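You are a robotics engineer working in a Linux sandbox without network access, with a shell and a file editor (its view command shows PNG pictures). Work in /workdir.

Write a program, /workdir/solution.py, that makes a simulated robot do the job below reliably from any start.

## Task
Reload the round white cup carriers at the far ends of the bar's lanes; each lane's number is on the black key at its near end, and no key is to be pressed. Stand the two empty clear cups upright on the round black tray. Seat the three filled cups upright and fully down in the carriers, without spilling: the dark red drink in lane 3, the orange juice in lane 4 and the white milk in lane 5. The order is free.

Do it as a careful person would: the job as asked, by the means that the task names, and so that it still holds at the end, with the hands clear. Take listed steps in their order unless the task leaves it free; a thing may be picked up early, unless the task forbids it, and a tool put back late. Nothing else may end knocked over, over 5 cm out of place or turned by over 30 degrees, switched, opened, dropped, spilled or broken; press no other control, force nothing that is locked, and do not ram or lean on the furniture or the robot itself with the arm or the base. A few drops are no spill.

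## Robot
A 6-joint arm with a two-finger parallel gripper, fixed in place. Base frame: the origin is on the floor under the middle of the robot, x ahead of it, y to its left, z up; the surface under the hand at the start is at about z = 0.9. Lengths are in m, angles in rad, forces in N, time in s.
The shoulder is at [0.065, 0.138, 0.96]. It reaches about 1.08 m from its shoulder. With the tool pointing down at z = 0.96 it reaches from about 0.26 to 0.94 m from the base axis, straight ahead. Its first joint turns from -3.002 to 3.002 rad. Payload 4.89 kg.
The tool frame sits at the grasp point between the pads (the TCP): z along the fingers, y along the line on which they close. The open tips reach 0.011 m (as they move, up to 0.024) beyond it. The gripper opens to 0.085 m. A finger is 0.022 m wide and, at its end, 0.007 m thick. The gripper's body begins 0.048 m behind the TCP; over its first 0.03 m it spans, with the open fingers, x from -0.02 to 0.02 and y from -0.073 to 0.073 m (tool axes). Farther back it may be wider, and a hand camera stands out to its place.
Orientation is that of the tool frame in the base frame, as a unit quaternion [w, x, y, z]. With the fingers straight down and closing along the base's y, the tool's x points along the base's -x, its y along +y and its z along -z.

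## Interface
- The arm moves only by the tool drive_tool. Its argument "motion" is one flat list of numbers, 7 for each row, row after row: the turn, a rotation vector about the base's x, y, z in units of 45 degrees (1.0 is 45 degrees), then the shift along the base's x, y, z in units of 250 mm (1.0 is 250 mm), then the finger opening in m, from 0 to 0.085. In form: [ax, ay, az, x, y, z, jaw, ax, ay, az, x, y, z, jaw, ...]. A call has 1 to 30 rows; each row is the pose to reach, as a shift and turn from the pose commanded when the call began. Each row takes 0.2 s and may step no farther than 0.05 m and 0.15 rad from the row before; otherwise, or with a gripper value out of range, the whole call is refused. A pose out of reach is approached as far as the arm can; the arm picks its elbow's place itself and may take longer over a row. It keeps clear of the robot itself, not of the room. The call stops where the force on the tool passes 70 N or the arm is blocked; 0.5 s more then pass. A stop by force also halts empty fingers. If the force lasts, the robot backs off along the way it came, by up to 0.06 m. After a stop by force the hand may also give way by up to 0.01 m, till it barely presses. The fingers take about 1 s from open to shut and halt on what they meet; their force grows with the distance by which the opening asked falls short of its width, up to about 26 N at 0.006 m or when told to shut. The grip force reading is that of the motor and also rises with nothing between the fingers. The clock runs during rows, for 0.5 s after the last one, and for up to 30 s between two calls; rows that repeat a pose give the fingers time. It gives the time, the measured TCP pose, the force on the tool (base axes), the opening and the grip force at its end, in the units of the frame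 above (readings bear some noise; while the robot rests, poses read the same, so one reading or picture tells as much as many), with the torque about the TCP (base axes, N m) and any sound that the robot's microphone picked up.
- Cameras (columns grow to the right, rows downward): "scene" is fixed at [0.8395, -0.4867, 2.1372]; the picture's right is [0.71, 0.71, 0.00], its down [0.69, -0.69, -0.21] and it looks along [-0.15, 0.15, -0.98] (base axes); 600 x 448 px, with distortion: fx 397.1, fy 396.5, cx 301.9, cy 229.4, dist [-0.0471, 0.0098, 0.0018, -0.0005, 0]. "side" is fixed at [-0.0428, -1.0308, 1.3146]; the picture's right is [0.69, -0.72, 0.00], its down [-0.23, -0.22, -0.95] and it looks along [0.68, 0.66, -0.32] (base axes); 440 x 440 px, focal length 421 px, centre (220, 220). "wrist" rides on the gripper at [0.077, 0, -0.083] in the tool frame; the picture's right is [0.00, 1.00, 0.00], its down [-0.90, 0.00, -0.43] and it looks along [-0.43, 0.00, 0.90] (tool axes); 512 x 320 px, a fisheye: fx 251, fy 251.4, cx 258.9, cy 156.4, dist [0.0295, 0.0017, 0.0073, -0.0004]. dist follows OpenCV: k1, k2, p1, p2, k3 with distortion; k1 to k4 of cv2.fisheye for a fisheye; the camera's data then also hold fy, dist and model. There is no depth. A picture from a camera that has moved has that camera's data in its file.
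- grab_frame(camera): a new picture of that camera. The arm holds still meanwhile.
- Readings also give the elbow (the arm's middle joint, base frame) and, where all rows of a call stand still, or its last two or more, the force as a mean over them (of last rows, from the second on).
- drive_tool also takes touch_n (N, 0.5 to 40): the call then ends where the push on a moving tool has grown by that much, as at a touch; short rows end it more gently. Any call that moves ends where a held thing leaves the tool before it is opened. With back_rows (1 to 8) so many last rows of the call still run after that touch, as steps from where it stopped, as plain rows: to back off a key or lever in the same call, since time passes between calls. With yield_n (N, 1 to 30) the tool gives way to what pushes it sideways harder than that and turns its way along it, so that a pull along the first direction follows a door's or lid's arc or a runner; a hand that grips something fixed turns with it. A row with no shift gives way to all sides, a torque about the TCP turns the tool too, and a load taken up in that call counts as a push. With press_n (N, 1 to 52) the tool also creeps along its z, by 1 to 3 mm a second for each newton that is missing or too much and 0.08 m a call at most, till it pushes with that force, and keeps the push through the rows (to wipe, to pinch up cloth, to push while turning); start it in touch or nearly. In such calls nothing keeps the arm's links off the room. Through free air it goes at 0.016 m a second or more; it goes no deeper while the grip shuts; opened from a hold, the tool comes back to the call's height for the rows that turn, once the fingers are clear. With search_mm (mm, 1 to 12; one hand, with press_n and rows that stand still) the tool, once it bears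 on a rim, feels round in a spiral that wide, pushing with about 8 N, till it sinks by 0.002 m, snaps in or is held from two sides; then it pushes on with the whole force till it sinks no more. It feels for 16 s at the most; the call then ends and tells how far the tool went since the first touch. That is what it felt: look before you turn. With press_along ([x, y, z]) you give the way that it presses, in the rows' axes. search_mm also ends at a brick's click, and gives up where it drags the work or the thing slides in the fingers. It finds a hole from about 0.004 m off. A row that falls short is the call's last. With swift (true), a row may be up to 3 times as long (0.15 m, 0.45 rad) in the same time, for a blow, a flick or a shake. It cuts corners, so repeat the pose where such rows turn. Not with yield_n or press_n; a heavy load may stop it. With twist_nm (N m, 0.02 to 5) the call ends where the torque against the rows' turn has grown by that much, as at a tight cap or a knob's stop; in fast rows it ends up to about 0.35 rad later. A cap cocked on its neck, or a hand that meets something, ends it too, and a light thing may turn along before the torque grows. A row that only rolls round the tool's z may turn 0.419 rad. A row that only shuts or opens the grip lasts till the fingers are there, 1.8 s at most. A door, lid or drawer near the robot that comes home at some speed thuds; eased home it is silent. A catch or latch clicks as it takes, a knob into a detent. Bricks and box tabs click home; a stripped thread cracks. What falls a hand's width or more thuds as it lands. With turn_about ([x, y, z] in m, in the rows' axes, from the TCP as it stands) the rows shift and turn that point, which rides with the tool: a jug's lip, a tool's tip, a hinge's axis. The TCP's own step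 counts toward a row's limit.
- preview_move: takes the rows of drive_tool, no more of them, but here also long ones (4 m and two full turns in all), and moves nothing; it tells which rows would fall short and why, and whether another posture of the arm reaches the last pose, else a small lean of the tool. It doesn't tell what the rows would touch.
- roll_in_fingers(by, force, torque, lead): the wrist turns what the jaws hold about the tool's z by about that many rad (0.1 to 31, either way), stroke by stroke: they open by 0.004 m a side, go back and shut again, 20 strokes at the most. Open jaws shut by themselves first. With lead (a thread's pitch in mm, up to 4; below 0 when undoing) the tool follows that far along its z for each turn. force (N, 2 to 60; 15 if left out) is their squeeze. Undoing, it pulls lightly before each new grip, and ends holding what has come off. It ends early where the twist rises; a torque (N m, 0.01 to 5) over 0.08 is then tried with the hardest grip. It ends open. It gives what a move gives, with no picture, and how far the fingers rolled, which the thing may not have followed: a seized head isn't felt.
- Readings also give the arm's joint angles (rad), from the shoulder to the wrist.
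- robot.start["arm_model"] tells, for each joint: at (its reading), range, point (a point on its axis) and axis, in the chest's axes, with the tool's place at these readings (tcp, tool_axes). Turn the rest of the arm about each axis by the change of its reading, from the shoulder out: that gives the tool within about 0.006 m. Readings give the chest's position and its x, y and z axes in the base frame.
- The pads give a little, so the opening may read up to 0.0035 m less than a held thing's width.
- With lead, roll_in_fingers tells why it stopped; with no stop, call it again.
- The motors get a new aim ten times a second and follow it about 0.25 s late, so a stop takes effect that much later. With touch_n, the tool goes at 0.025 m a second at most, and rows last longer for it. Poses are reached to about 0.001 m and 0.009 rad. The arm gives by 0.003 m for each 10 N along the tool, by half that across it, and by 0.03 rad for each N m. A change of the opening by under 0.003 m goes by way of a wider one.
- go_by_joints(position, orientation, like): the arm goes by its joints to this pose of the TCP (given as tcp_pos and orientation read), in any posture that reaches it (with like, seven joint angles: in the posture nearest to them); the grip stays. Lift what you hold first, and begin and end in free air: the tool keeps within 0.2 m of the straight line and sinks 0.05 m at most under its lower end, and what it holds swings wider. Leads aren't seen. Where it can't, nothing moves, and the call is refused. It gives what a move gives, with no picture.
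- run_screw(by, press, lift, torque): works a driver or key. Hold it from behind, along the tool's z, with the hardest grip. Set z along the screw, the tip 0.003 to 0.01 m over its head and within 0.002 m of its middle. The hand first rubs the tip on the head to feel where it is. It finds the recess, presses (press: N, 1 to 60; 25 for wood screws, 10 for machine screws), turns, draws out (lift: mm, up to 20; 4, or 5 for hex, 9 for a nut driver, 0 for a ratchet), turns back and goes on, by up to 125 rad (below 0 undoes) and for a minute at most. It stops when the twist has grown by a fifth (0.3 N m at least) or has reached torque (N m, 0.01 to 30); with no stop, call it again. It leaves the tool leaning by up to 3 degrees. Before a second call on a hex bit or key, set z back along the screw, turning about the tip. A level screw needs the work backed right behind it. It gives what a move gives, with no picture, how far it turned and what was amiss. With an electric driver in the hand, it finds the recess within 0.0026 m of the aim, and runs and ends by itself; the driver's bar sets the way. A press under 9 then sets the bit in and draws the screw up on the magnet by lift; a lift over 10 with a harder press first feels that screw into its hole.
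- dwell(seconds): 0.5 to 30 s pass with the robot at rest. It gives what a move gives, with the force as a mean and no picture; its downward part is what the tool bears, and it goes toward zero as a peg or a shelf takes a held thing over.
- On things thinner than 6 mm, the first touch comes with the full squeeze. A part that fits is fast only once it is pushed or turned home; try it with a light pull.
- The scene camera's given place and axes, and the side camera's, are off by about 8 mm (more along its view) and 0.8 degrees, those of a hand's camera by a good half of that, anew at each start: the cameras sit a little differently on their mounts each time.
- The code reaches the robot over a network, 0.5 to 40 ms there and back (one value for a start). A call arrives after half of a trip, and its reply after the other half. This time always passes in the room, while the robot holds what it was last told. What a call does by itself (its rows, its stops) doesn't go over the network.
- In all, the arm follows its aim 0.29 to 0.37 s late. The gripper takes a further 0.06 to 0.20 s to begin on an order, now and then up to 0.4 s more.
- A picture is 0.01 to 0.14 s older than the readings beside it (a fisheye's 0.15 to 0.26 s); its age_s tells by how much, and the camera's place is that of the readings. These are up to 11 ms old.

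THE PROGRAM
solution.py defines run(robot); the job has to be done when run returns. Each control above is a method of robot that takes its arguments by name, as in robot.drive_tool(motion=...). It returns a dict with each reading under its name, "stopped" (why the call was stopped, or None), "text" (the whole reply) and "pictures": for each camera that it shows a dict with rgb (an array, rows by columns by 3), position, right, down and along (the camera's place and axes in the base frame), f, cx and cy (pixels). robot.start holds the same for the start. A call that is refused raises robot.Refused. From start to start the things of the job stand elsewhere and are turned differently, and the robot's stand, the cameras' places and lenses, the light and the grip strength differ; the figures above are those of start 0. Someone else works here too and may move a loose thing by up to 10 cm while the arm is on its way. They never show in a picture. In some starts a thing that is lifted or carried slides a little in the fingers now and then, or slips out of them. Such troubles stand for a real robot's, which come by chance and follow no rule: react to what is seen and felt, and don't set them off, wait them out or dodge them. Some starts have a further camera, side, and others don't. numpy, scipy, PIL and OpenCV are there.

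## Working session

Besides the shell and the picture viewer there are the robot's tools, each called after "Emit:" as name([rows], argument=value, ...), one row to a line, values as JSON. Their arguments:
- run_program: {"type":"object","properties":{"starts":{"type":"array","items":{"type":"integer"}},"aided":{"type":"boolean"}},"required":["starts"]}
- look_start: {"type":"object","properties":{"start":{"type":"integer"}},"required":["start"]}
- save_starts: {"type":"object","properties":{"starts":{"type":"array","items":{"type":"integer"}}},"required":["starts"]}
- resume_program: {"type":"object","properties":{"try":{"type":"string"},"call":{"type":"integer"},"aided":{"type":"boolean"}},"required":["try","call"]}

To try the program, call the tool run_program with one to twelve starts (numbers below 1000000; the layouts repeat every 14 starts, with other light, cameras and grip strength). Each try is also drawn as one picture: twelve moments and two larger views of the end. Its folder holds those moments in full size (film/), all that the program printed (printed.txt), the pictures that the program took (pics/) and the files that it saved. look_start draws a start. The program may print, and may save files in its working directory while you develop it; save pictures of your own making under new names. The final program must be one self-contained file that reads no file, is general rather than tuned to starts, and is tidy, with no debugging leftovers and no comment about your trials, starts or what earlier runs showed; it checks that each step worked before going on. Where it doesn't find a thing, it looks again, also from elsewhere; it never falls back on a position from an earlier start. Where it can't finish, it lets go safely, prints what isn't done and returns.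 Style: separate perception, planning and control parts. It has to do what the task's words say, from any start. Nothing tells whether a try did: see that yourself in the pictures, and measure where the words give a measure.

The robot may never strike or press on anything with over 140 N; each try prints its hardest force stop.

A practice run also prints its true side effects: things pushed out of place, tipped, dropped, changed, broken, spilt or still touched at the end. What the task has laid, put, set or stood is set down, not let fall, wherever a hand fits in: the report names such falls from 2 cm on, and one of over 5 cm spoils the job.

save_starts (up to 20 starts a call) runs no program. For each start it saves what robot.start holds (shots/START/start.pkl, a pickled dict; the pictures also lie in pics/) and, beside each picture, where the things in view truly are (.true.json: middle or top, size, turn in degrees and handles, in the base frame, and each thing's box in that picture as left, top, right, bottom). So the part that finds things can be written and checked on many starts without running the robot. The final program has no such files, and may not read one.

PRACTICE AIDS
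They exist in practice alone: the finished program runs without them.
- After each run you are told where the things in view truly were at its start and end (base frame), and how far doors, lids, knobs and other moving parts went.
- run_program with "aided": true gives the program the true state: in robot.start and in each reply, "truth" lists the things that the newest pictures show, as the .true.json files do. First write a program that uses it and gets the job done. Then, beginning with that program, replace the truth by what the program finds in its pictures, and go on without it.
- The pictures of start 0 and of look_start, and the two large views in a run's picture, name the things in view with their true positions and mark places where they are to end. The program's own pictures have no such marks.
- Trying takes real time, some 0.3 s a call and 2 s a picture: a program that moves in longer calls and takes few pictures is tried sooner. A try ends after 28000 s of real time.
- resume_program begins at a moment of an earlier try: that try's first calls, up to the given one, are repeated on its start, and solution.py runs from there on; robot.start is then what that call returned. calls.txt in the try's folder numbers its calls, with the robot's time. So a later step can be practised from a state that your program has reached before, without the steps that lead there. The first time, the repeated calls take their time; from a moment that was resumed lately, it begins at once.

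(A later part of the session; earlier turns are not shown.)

View /workdir/view/m0.png

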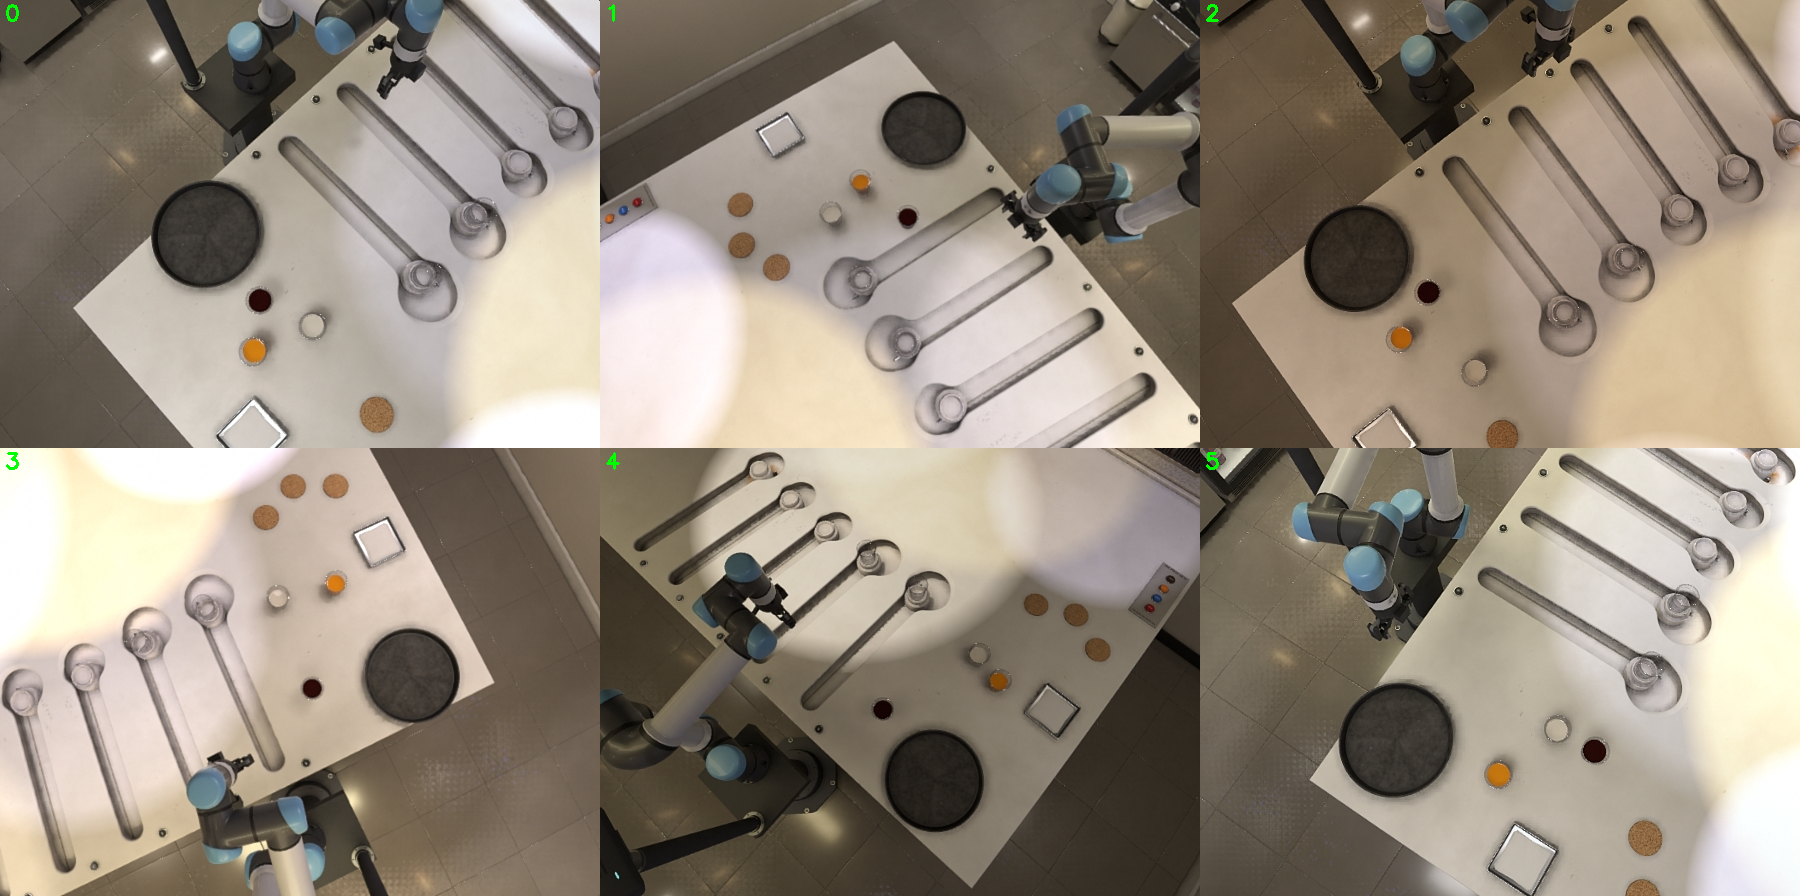

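View /workdir/view/m1.png

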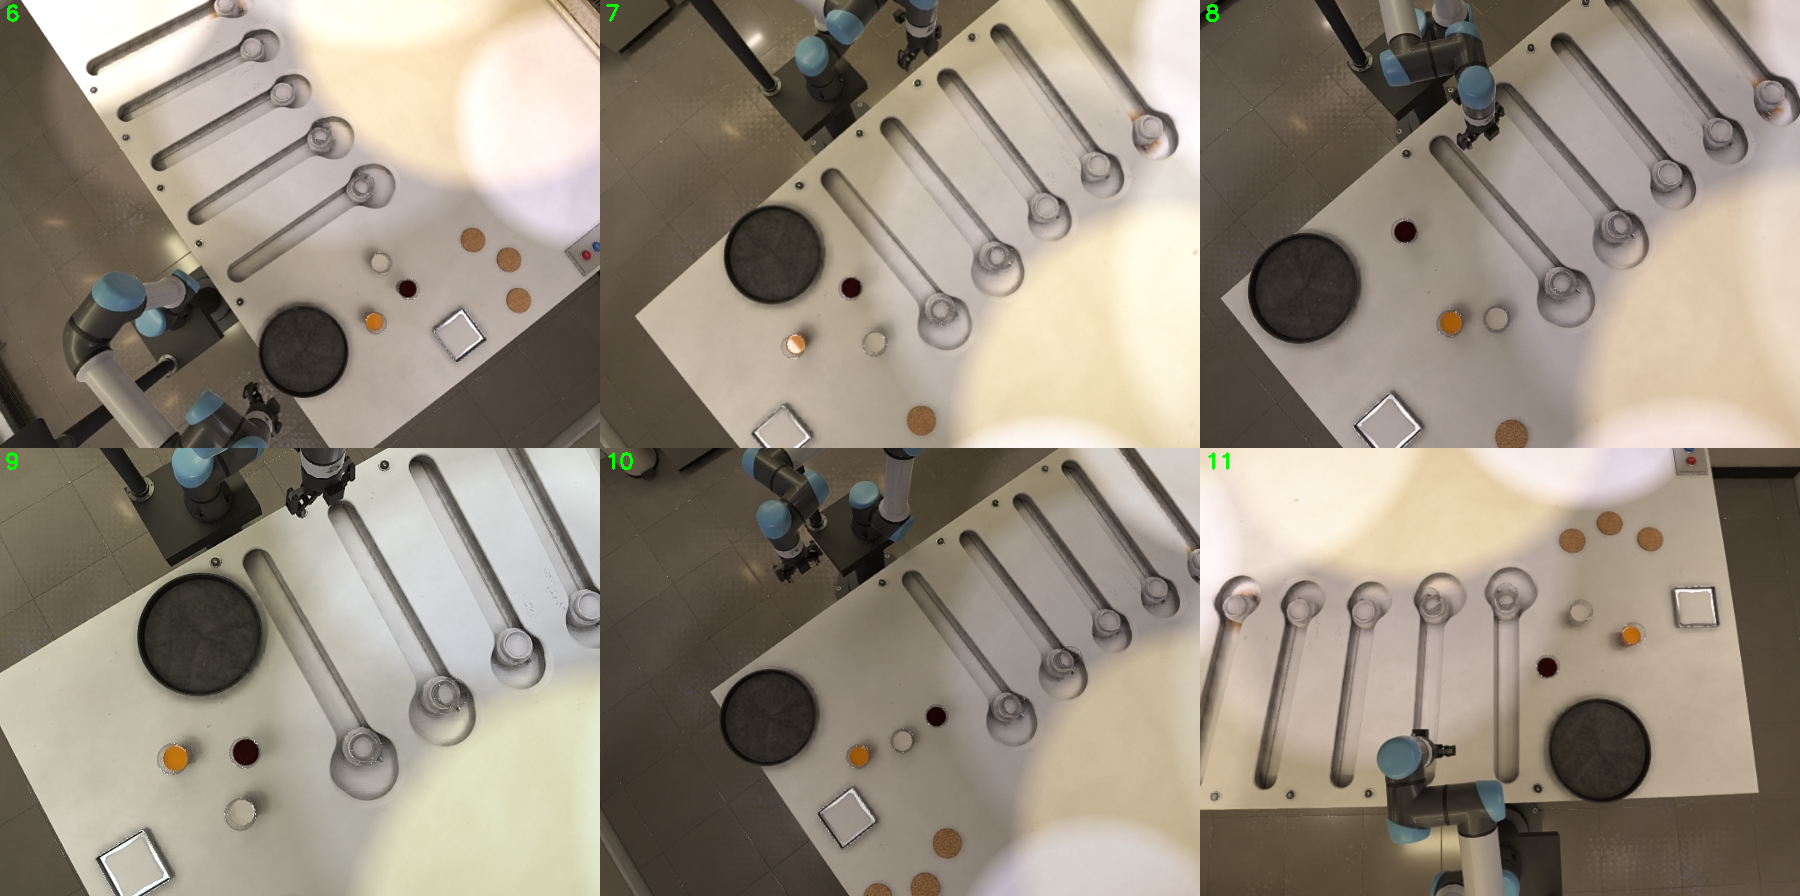

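View /workdir/view/m2.png

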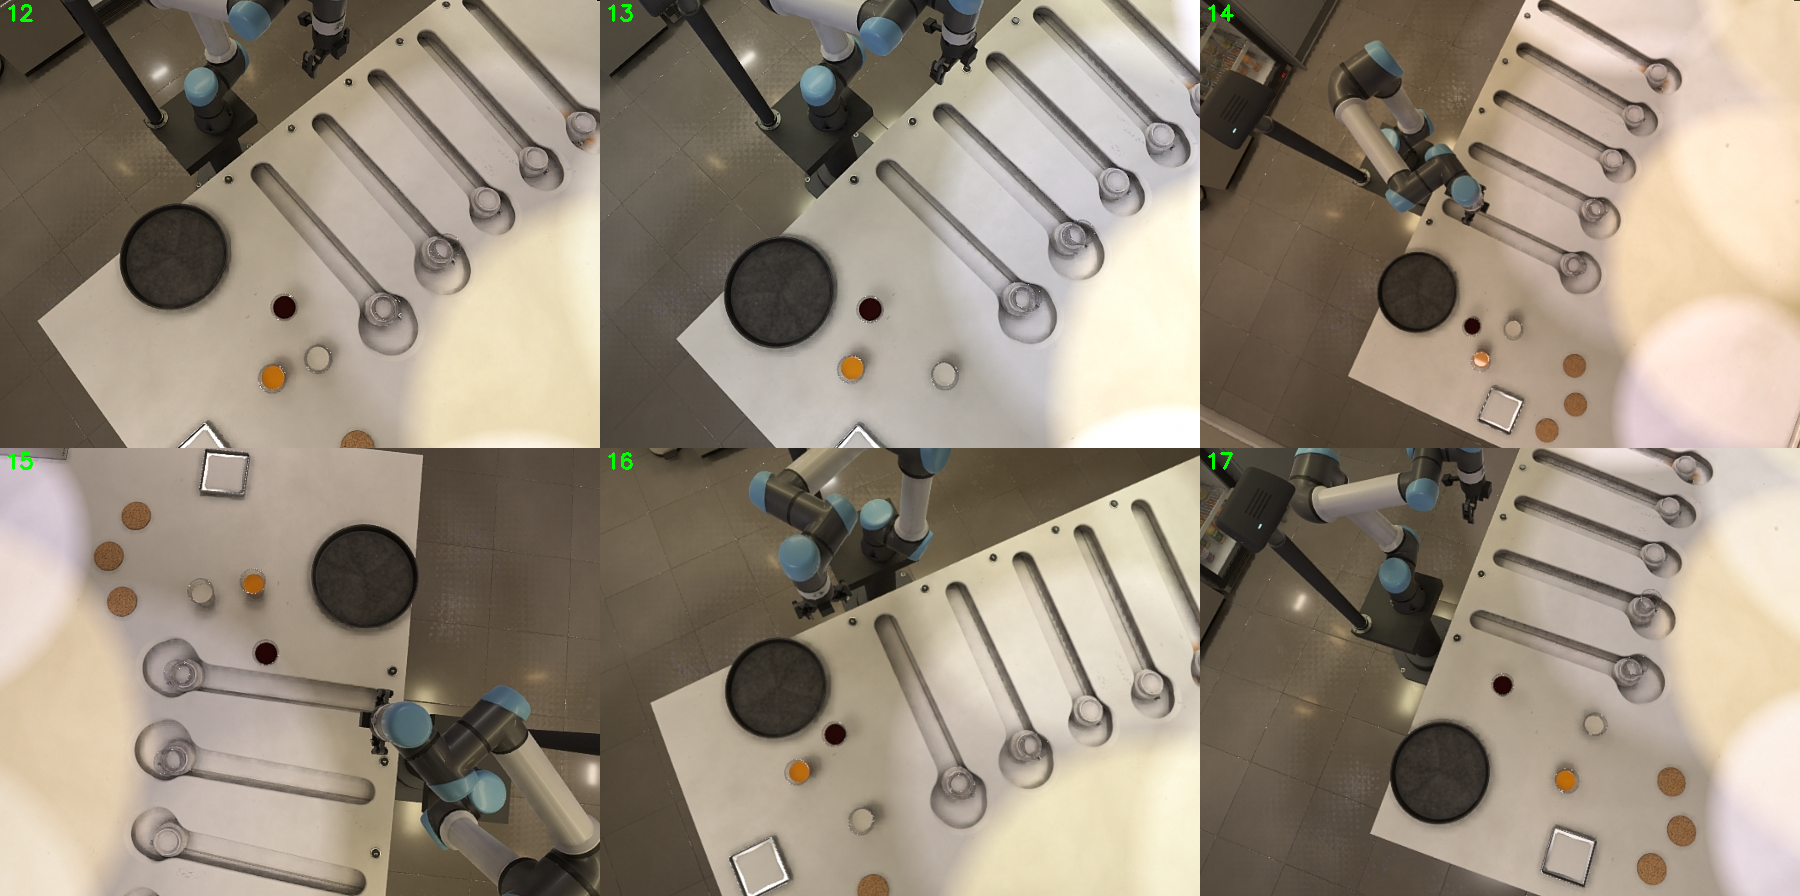

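```bash
cd /workdir && cat > /tmp/z.py <<'E'
import pickle, numpy as np, cv2
def L(s,c): return pickle.load(open(f'shots/{s}/start.pkl','rb'))['pictures'][c]['rgb'][:,:,::-1].copy()
ims=[cv2.resize(L(s,'side'),(600,600),interpolation=cv2.INTER_CUBIC) for s in (0,1,6,8,11,13)]
cv2.imwrite('view/sides.png',np.vstack([np.hstack(ims[:3]),np.hstack(ims[3:])]))
ims=[cv2.resize(L(s,'wrist'),(768,480),interpolation=cv2.INTER_CUBIC) for s in (0,1,5,8)]
cv2.imwrite('view/wrists.png',np.vstack([np.hstack(ims[:2]),np.hstack(ims[2:])]))
im=L(9,'scene')[150:400,150:600]
cv2.imwrite('view/z9.png',cv2.resize(im,None,fx=3.5,fy=3.5,interpolation=cv2.INTER_CUBIC))
E
python3 /tmp/z.py
```

```text
(no output)
```

View /workdir/view/sides.png

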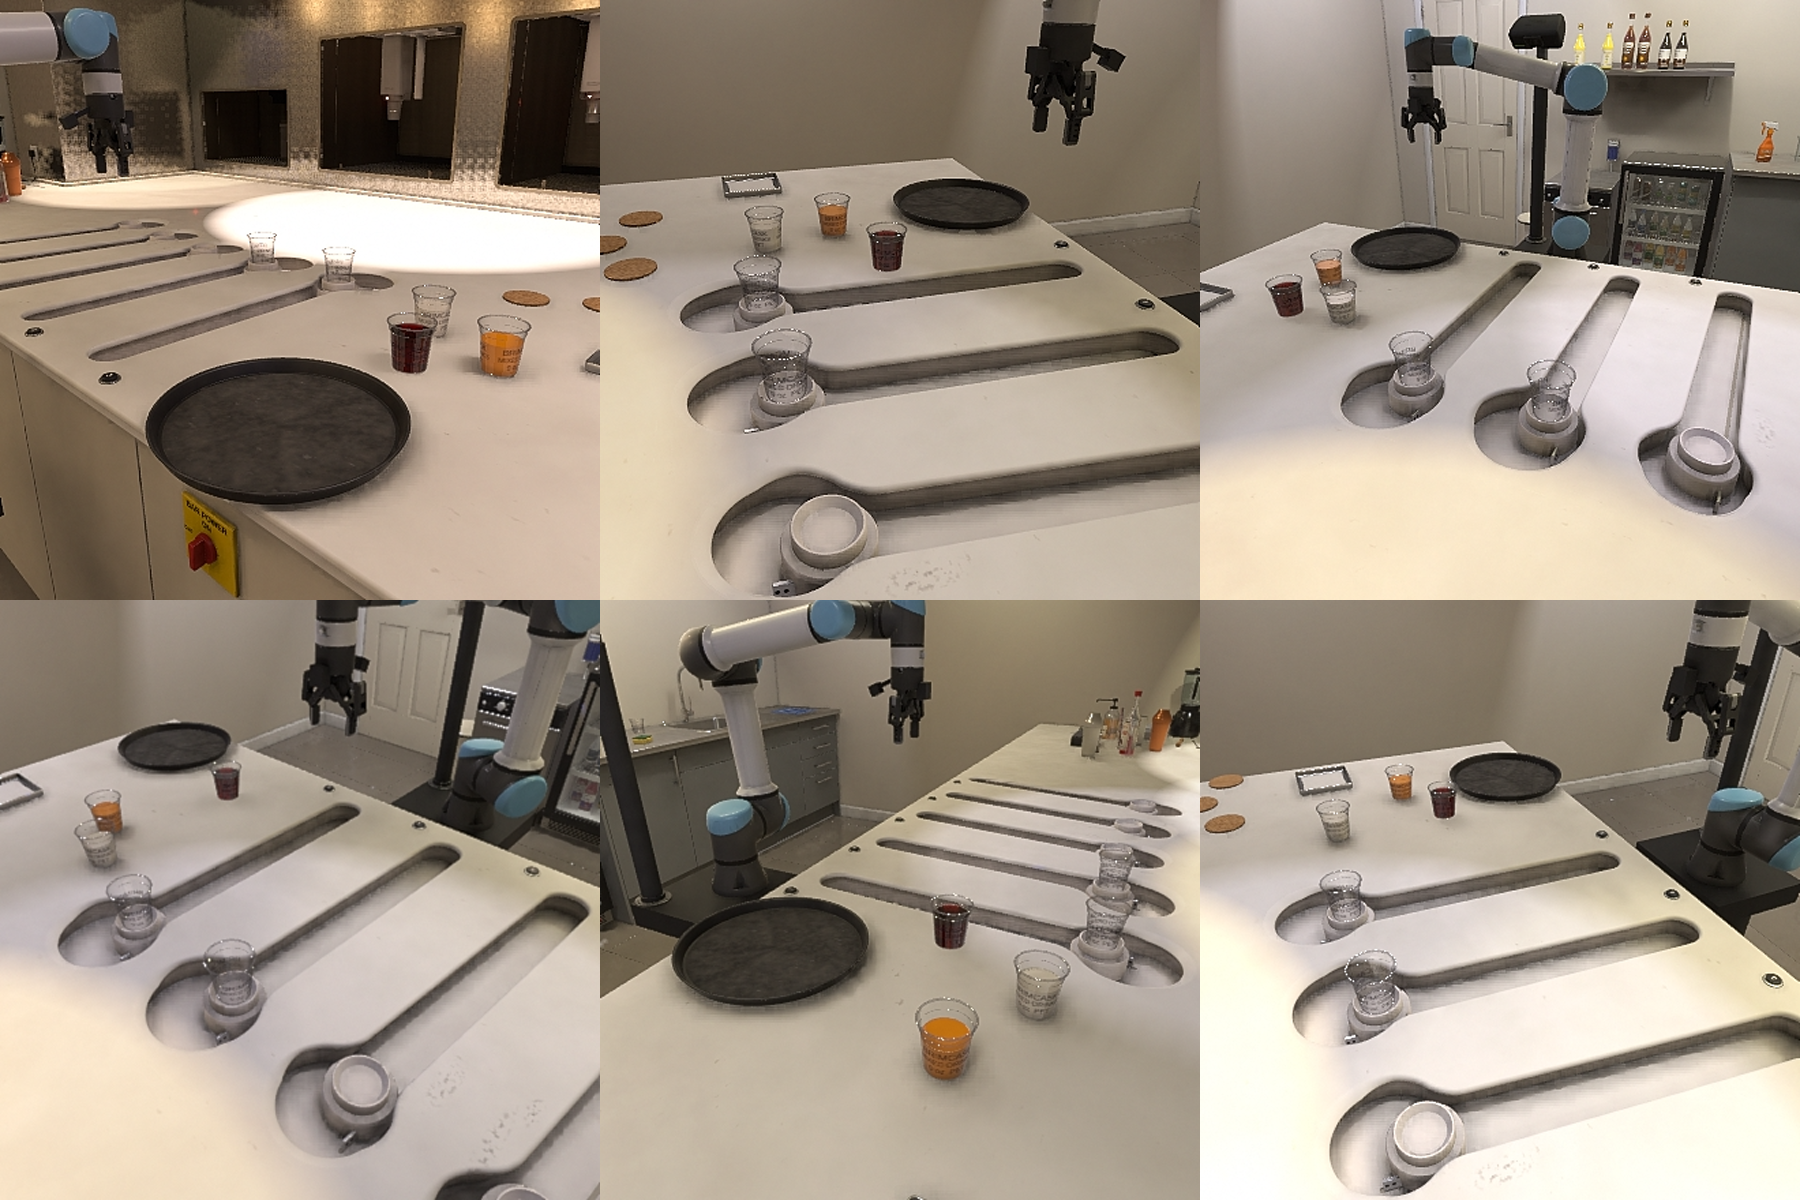

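View /workdir/view/wrists.png

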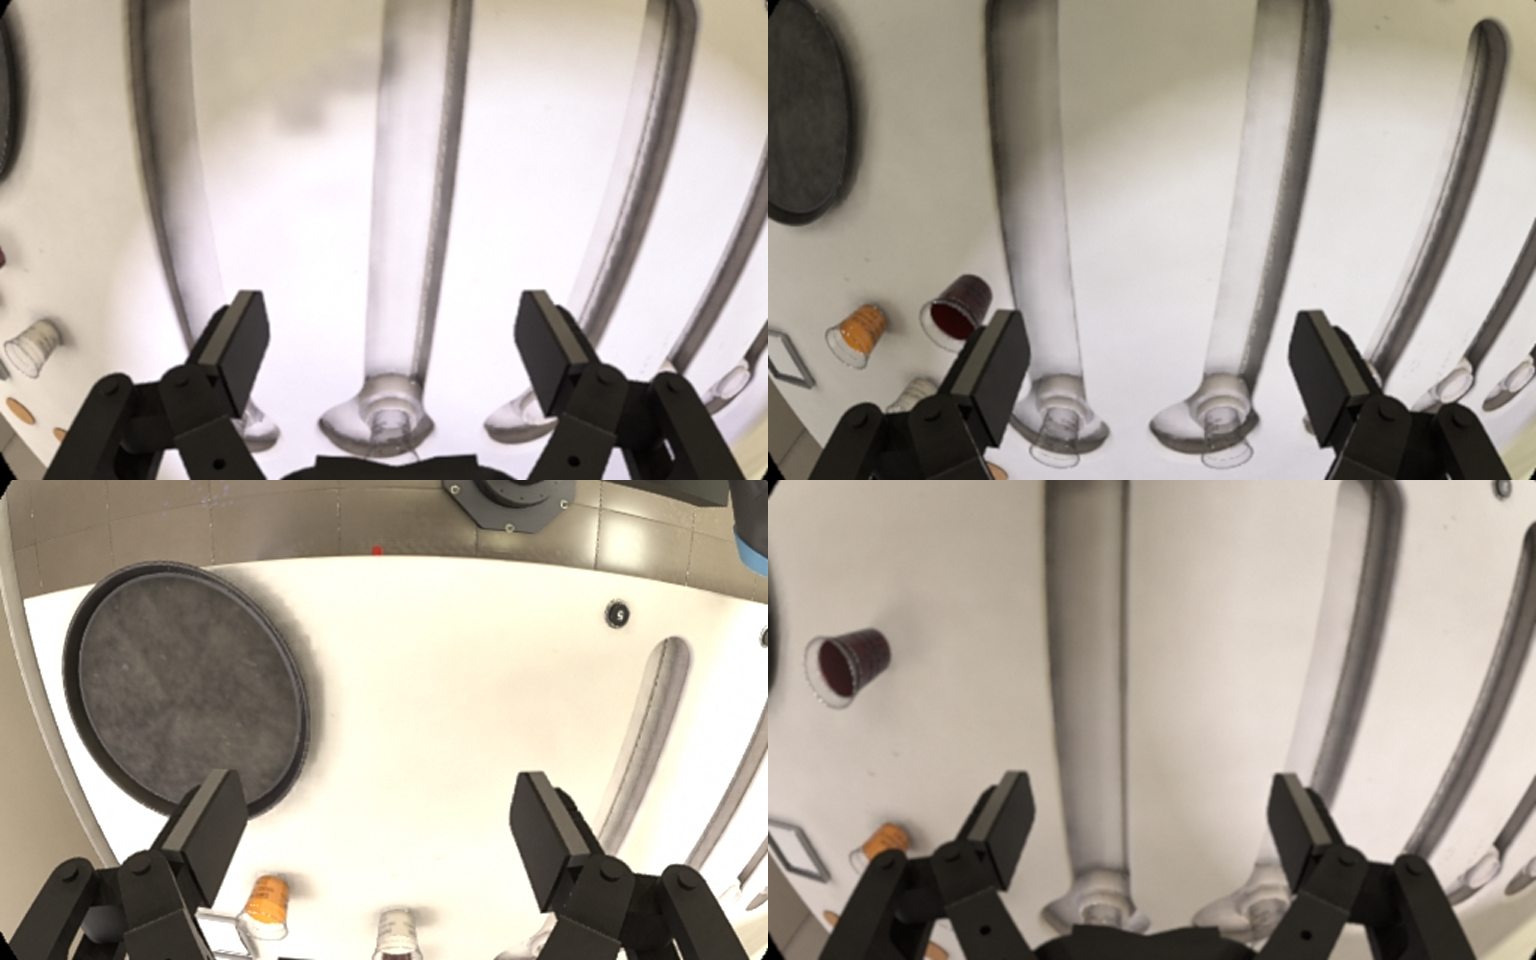

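View /workdir/view/z9.png

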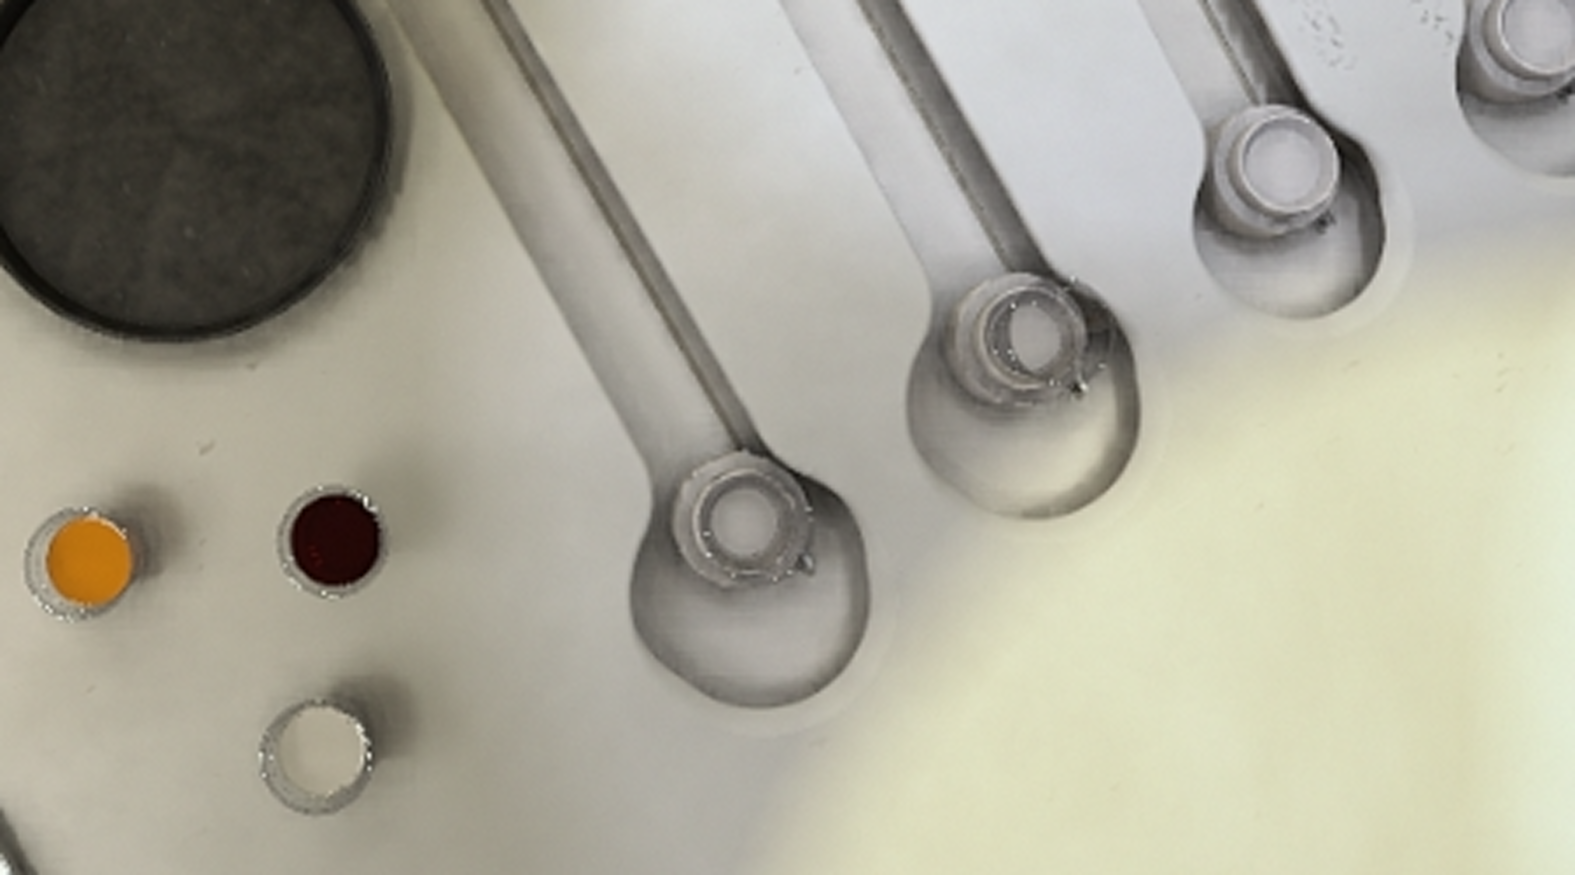

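```bash
cd /workdir && mkdir -p dev && cat > dev/kin.py <<'E'
import numpy as np, pickle
from scipy.spatial.transform import Rotation as Rot
class Arm:
    def __init__(s,start):
        m=start['arm_model']; s.at=np.array(m['at']); s.rng=np.array(m['range'])
        o=np.array(start['chest position']); A=np.array(start['chest axes']).T
        s.pt=np.array(m['point'])@A.T+o; s.ax=np.array(m['axis'])@A.T
        s.tcp=A@np.array(m['tcp'])+o; s.R=A@np.array(m['tool_axes']).T
        s.act=[i for i in range(7) if np.linalg.norm(s.ax[i])>.5]
    def fk(s,q):
        R=np.eye(3); t=np.zeros(3); P=[];X=[]
        for i in s.act:
            a=s.ax[i]/np.linalg.norm(s.ax[i])
            P.append(R@s.pt[i]+t); X.append(R@a)
            r=Rot.from_rotvec(a*(q[i]-s.at[i])).as_matrix()
            t=R@(s.pt[i]-r@s.pt[i])+t; R=R@r
        return R@s.tcp+t,R@s.R,np.array(P),np.array(X)
    def ik(s,p,R,q):
        q=np.array(q,float)
        for it in range(80):
            pp,RR,P,X=s.fk(q)
            e=np.r_[p-pp,0.3*Rot.from_matrix(R@RR.T).as_rotvec()]
            if np.linalg.norm(e)<1e-5: break
            J=np.vstack([np.cross(X,pp-P).T,0.3*X.T])
            d=J.T@np.linalg.solve(J@J.T+1e-4*np.eye(6),e)
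            q[s.act]+=d*min(1,0.4/np.abs(d).max())
        return q,np.linalg.norm(e)
def tool(az,tilt):
    z=np.array([np.sin(tilt)*np.cos(az),np.sin(tilt)*np.sin(az),-np.cos(tilt)])
    y=np.array([np.sin(az),-np.cos(az),0]); return np.c_[np.cross(y,z),y,z]
if __name__=='__main__':
    np.set_printoptions(precision=3,suppress=True,linewidth=160)
    st=pickle.load(open('shots/0/start.pkl','rb')); a=Arm(st)
    print(a.fk(np.zeros(7)))
    for p in [(0.995,0.476,0.96),(0.995,0.476,1.0),(1.012,-0.25,0.96),(0.46,-0.226,0.97)]:
        p=np.array(p); r=np.hypot(p[0]-.06,p[1]); b=np.arctan2(p[1],p[0]-.06)
        for t in (35,45,50,55):
            for psi in (-20,0,10,20):
                q,e=a.ik(p,tool(b+np.radians(psi),np.radians(t)),[b-.13,.9,0,1,2.5,1.57,3.0])
                print(p,t,psi,q,round(e,4),a.fk(q)[2][3][2].round(3))
E
python3 dev/kin.py
```

```text
(array([0.16 , 0.376, 1.777]), array([[-1., -0.,  0.],
       [ 0., -0.,  1.],
       [-0.,  1.,  0.]]), array([[ 0.06 , -0.   ,  0.96 ],
       [ 0.06 ,  0.138,  0.96 ],
       [ 0.06 ,  0.007,  1.385],
       [ 0.06 ,  0.007,  1.777],
       [ 0.06 ,  0.134,  1.777],
       [ 0.16 ,  0.234,  1.777]]), array([[ 0.,  0.,  1.],
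       [ 0.,  1.,  0.],
       [ 0.,  1., -0.],
       [-0., -1.,  0.],
       [-1.,  0., -0.],
       [ 0.,  1.,  0.]]))
[0.995 0.476 0.96 ] 35 -20 [0.376 1.306 0.    0.2   2.105 1.714 3.351] 0.0257 1.097
[0.995 0.476 0.96 ] 35 0 [0.323 1.278 0.    0.256 2.144 1.485 3.02 ] 0.0149 1.097
[0.995 0.476 0.96 ] 35 10 [0.297 1.303 0.    0.2   2.087 1.373 2.853] 0.0182 1.1
[0.995 0.476 0.96 ] 35 20 [0.273 1.299 0.    0.2   2.042 1.267 2.68 ] 0.0235 1.102
[0.995 0.476 0.96 ] 45 -20 [0.386 1.37  0.    0.157 2.295 1.756 3.33 ] 0.0 1.062
[0.995 0.476 0.96 ] 45 0 [0.318 1.266 0.    0.372 2.418 1.463 3.033] 0.0 1.061
[0.995 0.476 0.96 ] 45 10 [0.285 1.274 0.    0.352 2.378 1.318 2.881] 0.0 1.063
[0.995 0.476 0.96 ] 45 20 [0.254 1.32  0.    0.249 2.27  1.182 2.719] 0.0 1.067
[0.995 0.476 0.96 ] 50 -20 [0.39  1.308 0.    0.34  2.503 1.775 3.316] 0.0 1.04
[0.995 0.476 0.96 ] 50 0 [0.315 1.235 0.    0.492 2.593 1.452 3.041] 0.0 1.039
[0.995 0.476 0.96 ] 50 10 [0.279 1.24  0.    0.476 2.555 1.292 2.9  ] 0.0 1.041
[0.995 0.476 0.96 ] 50 20 [0.245 1.273 0.    0.401 2.459 1.141 2.747] 0.0 1.045
[0.995 0.476 0.96 ] 55 -20 [0.394 1.293 0.    0.429 2.664 1.793 3.3  ] 0.0 1.018
[0.995 0.476 0.96 ] 55 0 [0.313 1.226 0.    0.567 2.747 1.441 3.05 ] 0.0 1.017
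[0.995 0.476 0.96 ] 55 10 [0.273 1.231 0.    0.552 2.71  1.268 2.921] 0.0 1.019
[0.995 0.476 0.96 ] 55 20 [0.237 1.26  0.    0.484 2.617 1.103 2.78 ] 0.0 1.022
[0.995 0.476 1.   ] 35 -20 [0.376 1.259 0.    0.2   2.061 1.714 3.35 ] 0.033 1.134
[0.995 0.476 1.   ] 35 0 [0.323 1.258 0.    0.2   2.067 1.485 3.02 ] 0.0243 1.135
[0.995 0.476 1.   ] 35 10 [0.297 1.256 0.    0.2   2.042 1.373 2.853] 0.0257 1.137
[0.995 0.476 1.   ] 35 20 [0.273 1.253 0.    0.2   1.998 1.267 2.68 ] 0.0311 1.139
[0.995 0.476 1.   ] 45 -20 [ 0.385  1.432  0.    -0.07   2.132  1.755  3.33 ] 0.0036 1.101
[0.995 0.476 1.   ] 45 0 [0.318 1.261 0.    0.282 2.322 1.463 3.033] 0.0 1.101
[0.995 0.476 1.   ] 45 10 [0.285 1.272 0.    0.253 2.278 1.318 2.881] 0.0 1.103
[0.995 0.476 1.   ] 45 20 [0.254 1.377 0.    0.029 2.107 1.182 2.719] 0.0 1.107
[0.995 0.476 1.   ] 50 -20 [0.39  1.298 0.    0.259 2.411 1.775 3.316] 0.0 1.08
[0.995 0.476 1.   ] 50 0 [0.315 1.21  0.    0.438 2.516 1.452 3.041] 0.0 1.079
[0.995 0.476 1.   ] 50 10 [0.279 1.217 0.    0.42  2.476 1.292 2.9  ] 0.0 1.081
[0.995 0.476 1.   ] 50 20 [0.245 1.257 0.    0.33  2.373 1.141 2.747] 0.0 1.085
[0.995 0.476 1.   ] 55 -20 [0.394 1.266 0.    0.381 2.589 1.793 3.3  ] 0.0 1.058
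[0.995 0.476 1.   ] 55 0 [0.313 1.193 0.    0.531 2.678 1.441 3.05 ] 0.0 1.057
[0.995 0.476 1.   ] 55 10 [0.273 1.199 0.    0.515 2.64  1.268 2.921] 0.0 1.059
[0.995 0.476 1.   ] 55 20 [0.237 1.231 0.    0.44  2.544 1.103 2.78 ] 0.0 1.062
[ 1.012 -0.25   0.96 ] 35 -20 [-0.358  1.077  0.     0.645  2.319  1.712  3.346] 0.0 1.102
[ 1.012 -0.25   0.96 ] 35 0 [-0.416  1.043  0.     0.714  2.362  1.48   3.011] 0.0 1.101
[ 1.012 -0.25   0.96 ] 35 10 [-0.444  1.046  0.     0.704  2.329  1.366  2.841] 0.0 1.104
[ 1.012 -0.25   0.96 ] 35 20 [-0.469  1.062  0.     0.663  2.259  1.26   2.665] 0.0 1.107
[ 1.012 -0.25   0.96 ] 45 -20 [-0.349  1.043  0.     0.819  2.631  1.752  3.325] 0.0 1.062
[ 1.012 -0.25   0.96 ] 45 0 [-0.422  1.008  0.     0.889  2.676  1.454  3.024] 0.0 1.061
[ 1.012 -0.25   0.96 ] 45 10 [-0.458  1.01   0.     0.881  2.64   1.308  2.87 ] 0.0 1.063
[ 1.012 -0.25   0.96 ] 45 20 [-0.491  1.023  0.     0.844  2.563  1.171  2.705] 0.0 1.067
[ 1.012 -0.25   0.96 ] 50 -20 [-0.344  1.044  0.     0.876  2.775  1.77   3.312] 0.0 1.04
[ 1.012 -0.25   0.96 ] 50 0 [-0.425  1.008  0.     0.948  2.822  1.442  3.033] 0.0 1.039
[ 1.012 -0.25   0.96 ] 50 10 [-0.465  1.009  0.     0.941  2.785  1.281  2.889] 0.0 1.041
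[ 1.012 -0.25   0.96 ] 50 20 [-0.5    1.022  0.     0.904  2.706  1.128  2.733] 0.0 1.045
[ 1.012 -0.25   0.96 ] 55 -20 [-0.34   1.054  0.     0.916  2.913  1.788  3.297] 0.0 1.018
[ 1.012 -0.25   0.96 ] 55 0 [-0.428  1.017  0.     0.992  2.962  1.431  3.043] 0.0 1.017
[ 1.012 -0.25   0.96 ] 55 10 [-0.471  1.019  0.     0.984  2.925  1.255  2.911] 0.0 1.019
[ 1.012 -0.25   0.96 ] 55 20 [-0.509  1.032  0.     0.946  2.845  1.088  2.766] 0.0 1.023
[ 0.46  -0.226  0.97 ] 35 -20 [-0.786 -0.148  0.     2.476  2.938  1.615  3.205] 0.0 1.111
[ 0.46  -0.226  0.97 ] 35 0 [-0.945 -0.201  0.     2.504  2.869  1.329  2.781] 0.0 1.115
[ 0.46  -0.226  0.97 ] 35 10 [-1.016 -0.216  0.     2.495  2.779  1.204  2.56 ] 0.0 1.12
[ 0.46  -0.226  0.97 ] 35 20 [-1.072 -0.22   0.     2.47   2.657  1.102  2.333] 0.0 1.129
[ 0.46  -0.226  0.97 ] 45 -20 [-0.776 -0.079  0.     2.575  3.28   1.632  3.203] 0.0 1.071
[ 0.46  -0.226  0.97 ] 45 0 [-0.998 -0.155  0.     2.618  3.188  1.236  2.786] 0.0 1.075
[ 0.46  -0.226  0.97 ] 45 10 [-1.092 -0.185  0.     2.611  3.056  1.066  2.557] 0.0 1.082
[ 0.46  -0.226  0.97 ] 45 20 [-1.164 -0.204  0.     2.581  2.873  0.934  2.31 ] 0.0 1.094
[ 0.46  -0.226  0.97 ] 50 -20 [-0.772 -0.016  0.     2.616  3.471  1.641  3.201] 0.0 1.049
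[ 0.46  -0.226  0.97 ] 50 0 [-1.025 -0.101  0.     2.67   3.374  1.187  2.796] 0.0 1.054
[ 0.46  -0.226  0.97 ] 50 10 [-1.131 -0.14   0.     2.664  3.221  0.994  2.564] 0.0 1.061
[ 0.46  -0.226  0.97 ] 50 20 [-1.209 -0.172  0.     2.633  3.     0.847  2.306] 0.0 1.074
[ 0.46  -0.226  0.97 ] 55 -20 [-0.767  0.067  0.     2.65   3.674  1.65   3.197] 0.0 1.027
[ 0.46  -0.226  0.97 ] 55 0 [-1.053 -0.019  0.     2.715  3.582  1.137  2.811] 0.0 1.031
[ 0.46  -0.226  0.97 ] 55 10 [-1.171 -0.067  0.     2.712  3.412  0.921  2.58 ] 0.0 1.04
[ 0.46  -0.226  0.97 ] 55 20 [-1.254 -0.117  0.     2.682  3.15   0.759  2.31 ] 0.0 1.054
```

```bash
cd /workdir && cat > solution.py <<'E'
import numpy as np, os, pickle, time
from scipy.spatial.transform import Rotation as Rot
np.set_printoptions(precision=4,suppress=True,linewidth=160)
def tool(az,tilt):
    z=np.array([np.sin(tilt)*np.cos(az),np.sin(tilt)*np.sin(az),-np.cos(tilt)])
    y=np.array([np.sin(az),-np.cos(az),0]); return np.c_[np.cross(y,z),y,z]
def bearing(p): return np.arctan2(p[1],p[0]-.06)
class H:
    def __init__(s,r): s.r=r; s.up(r.start); s.jaw=.085; s.log=[]
    def up(s,d):
        s.d=d; s.p=np.array(d['tcp_pos']); w,x,y,z=d['orientation']; s.R=Rot.from_quat([x,y,z,w]).as_matrix(); return d
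    def show(s,tag):
        d=s.d; print(tag,d['time'],d['tcp_pos'],d['force'],d['wrist_torque'],d['gripper_width'],d['grip_force'],d['joint angles'],d['stopped'],list(d.get('pictures',{})))
    def go(s,p,R=None,step=.04,turn=.12,jaw=None,rv=None,**k):
        if jaw is not None: s.jaw=jaw
        R=s.R if R is None else R
        rv=Rot.from_matrix(R@s.R.T).as_rotvec() if rv is None else rv; dp=np.array(p)-s.p
        n=int(max(1,np.ceil(np.linalg.norm(dp)/step),np.ceil(np.linalg.norm(rv)/turn)))
        if n>30:
            s.go(s.p+dp/2,step=step,turn=turn,rv=rv/2); return s.go(p,R,step,turn,**k)
        rows=[np.r_[rv*i/n/(np.pi/4),dp*i/n/.25,s.jaw] for i in range(1,n+1)]
        return s.up(s.r.drive_tool(motion=[float(v) for v in np.ravel(rows)],**k))
    def pic(s,tag,cam='wrist'):
        d=s.r.grab_frame(camera=cam); s.log.append((tag,cam,d,s.d)); return d
def run(robot):
    print(os.getcwd(),os.path.exists('/workdir/dev/kin.py'))
    h=H(robot); T=robot.start['truth']; T=T['things'] if isinstance(T,dict) else T
    def at(n): return [np.array(t.get('centre',t.get('top'))) for t in T if t['name']==n]
    a=np.radians
    roll=2.6-h.d['joint angles'][6]
    h.go(h.p,rv=np.array([0,0,-roll]),turn=.4); h.show('roll'); print(h.d['text'])
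    k=at('fourth lane key')[0]
    p=np.array([k[0]+.04,k[1],1.02]); h.go(p,tool(bearing(p)+a(15),a(0))); h.show('key'); d=h.pic('key'); print(d['text'],list(d))
    seats=[at(n+' lane cup seat')[0] for n in ('third','fourth','fifth')]
    h.go(h.p+[0.1,0,.1])
    for i,c in enumerate(seats):
        for (back,z) in ((.10,1.12),(.04,1.04)):
            az=bearing(c)+a(10); u=np.array([np.cos(az),np.sin(az),0])
            h.go(np.r_[(c-back*u)[:2],z],tool(az,a(48))); h.show('seat'); h.pic(f'seat{i+3}')
        h.go(h.p-.06*u+[0,0,.06])
    cups=[c for c in at('plastic cup')+at('cup of red drink') if c[2]>.939]
    for c in cups:
        for (back,z) in ((.06,1.14),(.04,1.04)):
            az=bearing(c)+a(10); u=np.array([np.cos(az),np.sin(az),0])
            h.go(np.r_[(c-back*u)[:2],z],tool(az,a(48))); h.show('cup'); h.pic('cup')
        h.go(h.p+[0,0,.05])
    R=tool(az,a(48))
    g=np.r_[c[:2]-.002*u[:2],.958]
    h.go(g-.06*u+[0,0,.04],R); h.pic('pre')
    h.go(g-.04*u,R,step=.015); h.go(g,R,step=.015); h.show('in'); h.pic('in')
    for j in (.074,.070,.066,.062):
        h.go(h.p,R,jaw=j); h.show('jaw%.3f'%j)
    h.pic('shut')
    h.go(g+[0,0,.05],R,step=.015); h.show('lift'); d=h.pic('lift'); print([t for t in d['truth'] if 'red' in t['name']]); h.pic('lift','side')
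    c=seats[0]; az=bearing(c)+a(10); u=np.array([np.cos(az),np.sin(az),0]); R=tool(az,a(48))
    h.go(g+[0,0,.13],step=.02)
    h.go([.8,-.1,1.09],tool(a(5),a(48)),step=.03); h.show('via')
    h.go(np.r_[c[:2]-.1*u[:2],1.04],R,step=.03); h.show('via'); h.pic('near')
    h.go(np.r_[c[:2]-.002*u[:2],.995],R,step=.02); h.show('over'); d=h.pic('over'); print([t for t in d['truth'] if 'red' in t['name']])
    h.go(h.p-[0,0,.05],R,step=.005,touch_n=3); h.show('down'); print(h.d['text']); d=h.pic('down'); print([t for t in d['truth'] if 'red' in t['name']])
    h.go(h.p,jaw=.085); h.show('open'); h.pic('open')
    h.go(h.p-.06*u+[0,0,.01],step=.015); h.go(h.p+[0,0,.08]); h.show('away'); h.pic('away'); h.pic('away','scene')
    pickle.dump(h.log,open('log.pkl','wb'))
E
```

```text
(no output)
```

Emit:
run_program(starts=[0], aided=true)

```text
start 0: the program ran to its end; ended at 68 s after 61 calls; force stops 0; side effects: none; picture: runs/002_start0/film.png
truly, at the start (base frame, m): plastic cup middle [1.005, 0.12, 0.937], turned -90.0 degrees; round tray middle [0.431, -0.535, 0.912], turned 89.0 degrees; plastic cup middle [1.012, -0.15, 0.937], turned -90.0 degrees; cup of red drink middle [0.711, -0.558, 0.941], turned -163.0 degrees; third lane cup seat top [0.995, 0.376, 0.896], turned -90.0 degrees; plastic cup middle [0.802, -0.671, 0.941], turned -85.0 degrees; fourth lane cup seat top [1.005, 0.12, 0.896], turned -90.0 degrees; plastic cup middle [0.872, -0.5, 0.941], turned 60.0 degrees; fifth lane cup seat top [1.012, -0.15, 0.896], turned -90.0 degrees; fourth lane key middle [0.345, 0.055, 0.904], slid to -0.0 (shut 0.0, open 0.003); third lane key middle [0.345, 0.339, 0.904], slid to -0.0 (shut 0.0, open 0.003)
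truly, at the end (base frame, m): plastic cup middle [1.005, 0.12, 0.937], turned -90.0 degrees; round tray middle [0.431, -0.535, 0.912], turned 89.0 degrees; plastic cup middle [1.012, -0.15, 0.937], turned -90.0 degrees; cup of red drink middle [0.995, 0.374, 0.937], turned -101.0 degrees; plastic cup middle [0.802, -0.671, 0.941], turned -85.0 degrees; plastic cup middle [0.872, -0.5, 0.941], turned 60.0 degrees; fifth lane cup seat top [1.012, -0.15, 0.896], turned -90.0 degrees; third cup carrier middle [0.995, 0.376, 0.868], slid to 0.0 (shut 0.0, open 0.591); fourth cup carrier middle [1.005, 0.12, 0.868], slid to 0.0 (shut 0.0, open 0.599); second cup carrier middle [1.01, 0.625, 0.868], slid to 0.0 (shut 0.0, open 0.609)
truly, parts that move: fourth lane key slides from 0 (shut) to 3 (open) mm: -0 at the start, -0 to -0 on the way, -0 at the end; third lane key slides from 0 (shut) to 3 (open) mm: -0 at the start, -0 to -0 on the way, -0 at the end; fifth lane key slides from 0 (shut) to 3 (open) mm: -0 at the start, -0 to -0 on the way, -0 at the end; third cup carrier slides from 0 (shut) to 591 (open) mm: 0 at the start, 0 to 0 on the way, 0 at the end; fourth cup carrier slides from 0 (shut) to 599 (open) mm: 0 at the start, 0 to 0 on the way, 0 at the end; second cup carrier slides from 0 (shut) to 609 (open) mm: 0 at the start, 0 to 0 on the way, 0 at the end; fifth cup carrier slides from 0 (shut) to 605 (open) mm: 0 at the start, 0 to 0 on the way, 0 at the end; bar power switch turns from 0 (shut) to 90 (open) degrees: 90 at the start, 90 to 90 on the way, 90 at the end
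.0, 1.485, 3.002, 1.267, 2.855] None []
jaw0.066 46.0 [0.7083, -0.5585, 0.9582] [0.1, 0.4, 2.0] [-0.02, -0.02, -0.05] 0.0701 15.8 [-0.956, 0.716, 0.0, 1.482, 2.985, 1.262, 2.847] None []
jaw0.062 47.6 [0.7081, -0.5581, 0.9585] [-1.2, -0.8, 3.0] [0.02, 0.03, 0.01] 0.0691 23.1 [-0.956, 0.716, 0.0, 1.484, 2.985, 1.262, 2.847] None []
lift 49.2 [0.7086, -0.5578, 1.0056] [-0.4, -0.1, -2.2] [0.01, 0.01, 0.0] 0.0691 22.8 [-0.956, 0.656, 0.0, 1.454, 2.904, 1.262, 2.848] None []
[{'name': 'cup of red drink', 'centre': [0.711, -0.56, 0.988], 'size': [0.077, 0.075, 0.082], 'yaw': -163.0, 'tilt': 0, 'foot_top_z': [0.947, 1.03]}]
via 55.0 [0.7993, -0.1038, 1.0896] [0.3, -0.2, -1.9] [-0.03, 0.01, 0.0] 0.0688 22.2 [-0.443, 0.326, 0.0, 1.726, 2.822, 1.19, 2.775] None []
via 58.8 [0.9128, 0.3247, 1.0398] [-0.1, 0.0, -2.3] [0.0, -0.05, -0.01] 0.0693 22.3 [0.133, 0.747, 0.0, 1.192, 2.728, 1.253, 2.847] None []
over 60.7 [0.9916, 0.3742, 0.9949] [-0.1, -1.1, -1.2] [0.02, -0.01, 0.01] 0.0693 22.8 [0.182, 1.037, 0.0, 0.771, 2.615, 1.295, 2.883] None []
[{'name': 'cup of red drink', 'centre': [0.995, 0.376, 0.977], 'size': [0.077, 0.075, 0.082], 'yaw': -101.0, 'tilt': 0, 'foot_top_z': [0.936, 1.019]}]
down 63.5 [0.9927, 0.3733, 0.9541] [-0.2, -0.4, -2.6] [0.01, 0.01, 0.03] 0.0693 23.1 [0.182, 1.075, 0.0, 0.799, 2.67, 1.297, 2.88] stopped in row 11: the force on the tool changed by as much as was asked; the commanded pose now lies on the row's line, as far along as the tool got []
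time: 63.5
tcp_pos: [0.9927, 0.3733, 0.9541]
orientation: [-0.11, 0.879, 0.252, 0.389]
force: [-0.2, -0.4, -2.6]
wrist_torque: [0.01, 0.01, 0.03]
gripper_width: 0.0693
grip_force: 23.1
joint angles: [0.182, 1.075, 0.0, 0.799, 2.67, 1.297, 2.88]
elbow: [0.4252, 0.0728, 1.1621]
joints allow a turn about the tool's z of: [0.175, -5.934]
chest position: [0.0, -0.0, 0.9602]
chest axes: [[1.0, 0.0, -0.0001], [0.0, 1.0, 0.0], [0.0001, 0.0, 1.0]]
stopped in row 11: the force on the tool changed by as much as was asked; the commanded pose now lies on the row's line, as far along as the tool got
[{'name': 'cup of red drink', 'centre': [0.995, 0.375, 0.937], 'size': [0.077, 0.075, 0.082], 'yaw': -101.0, 'tilt': 0, 'foot_top_z': [0.895, 0.978]}]
open 64.8 [0.992, 0.374, 0.9544] [0.2, 0.3, -0.6] [0.01, 0.01, -0.01] 0.0853 0.1 [0.182, 1.073, 0.0, 0.801, 2.67, 1.299, 2.88] None []
away 67.6 [0.9428, 0.3424, 1.0464] [-0.2, 0.0, -0.1] [-0.04, 0.03, 0.0] 0.0853 0.1 [0.152, 0.829, 0.0, 1.023, 2.641, 1.278, 2.859] None []
```

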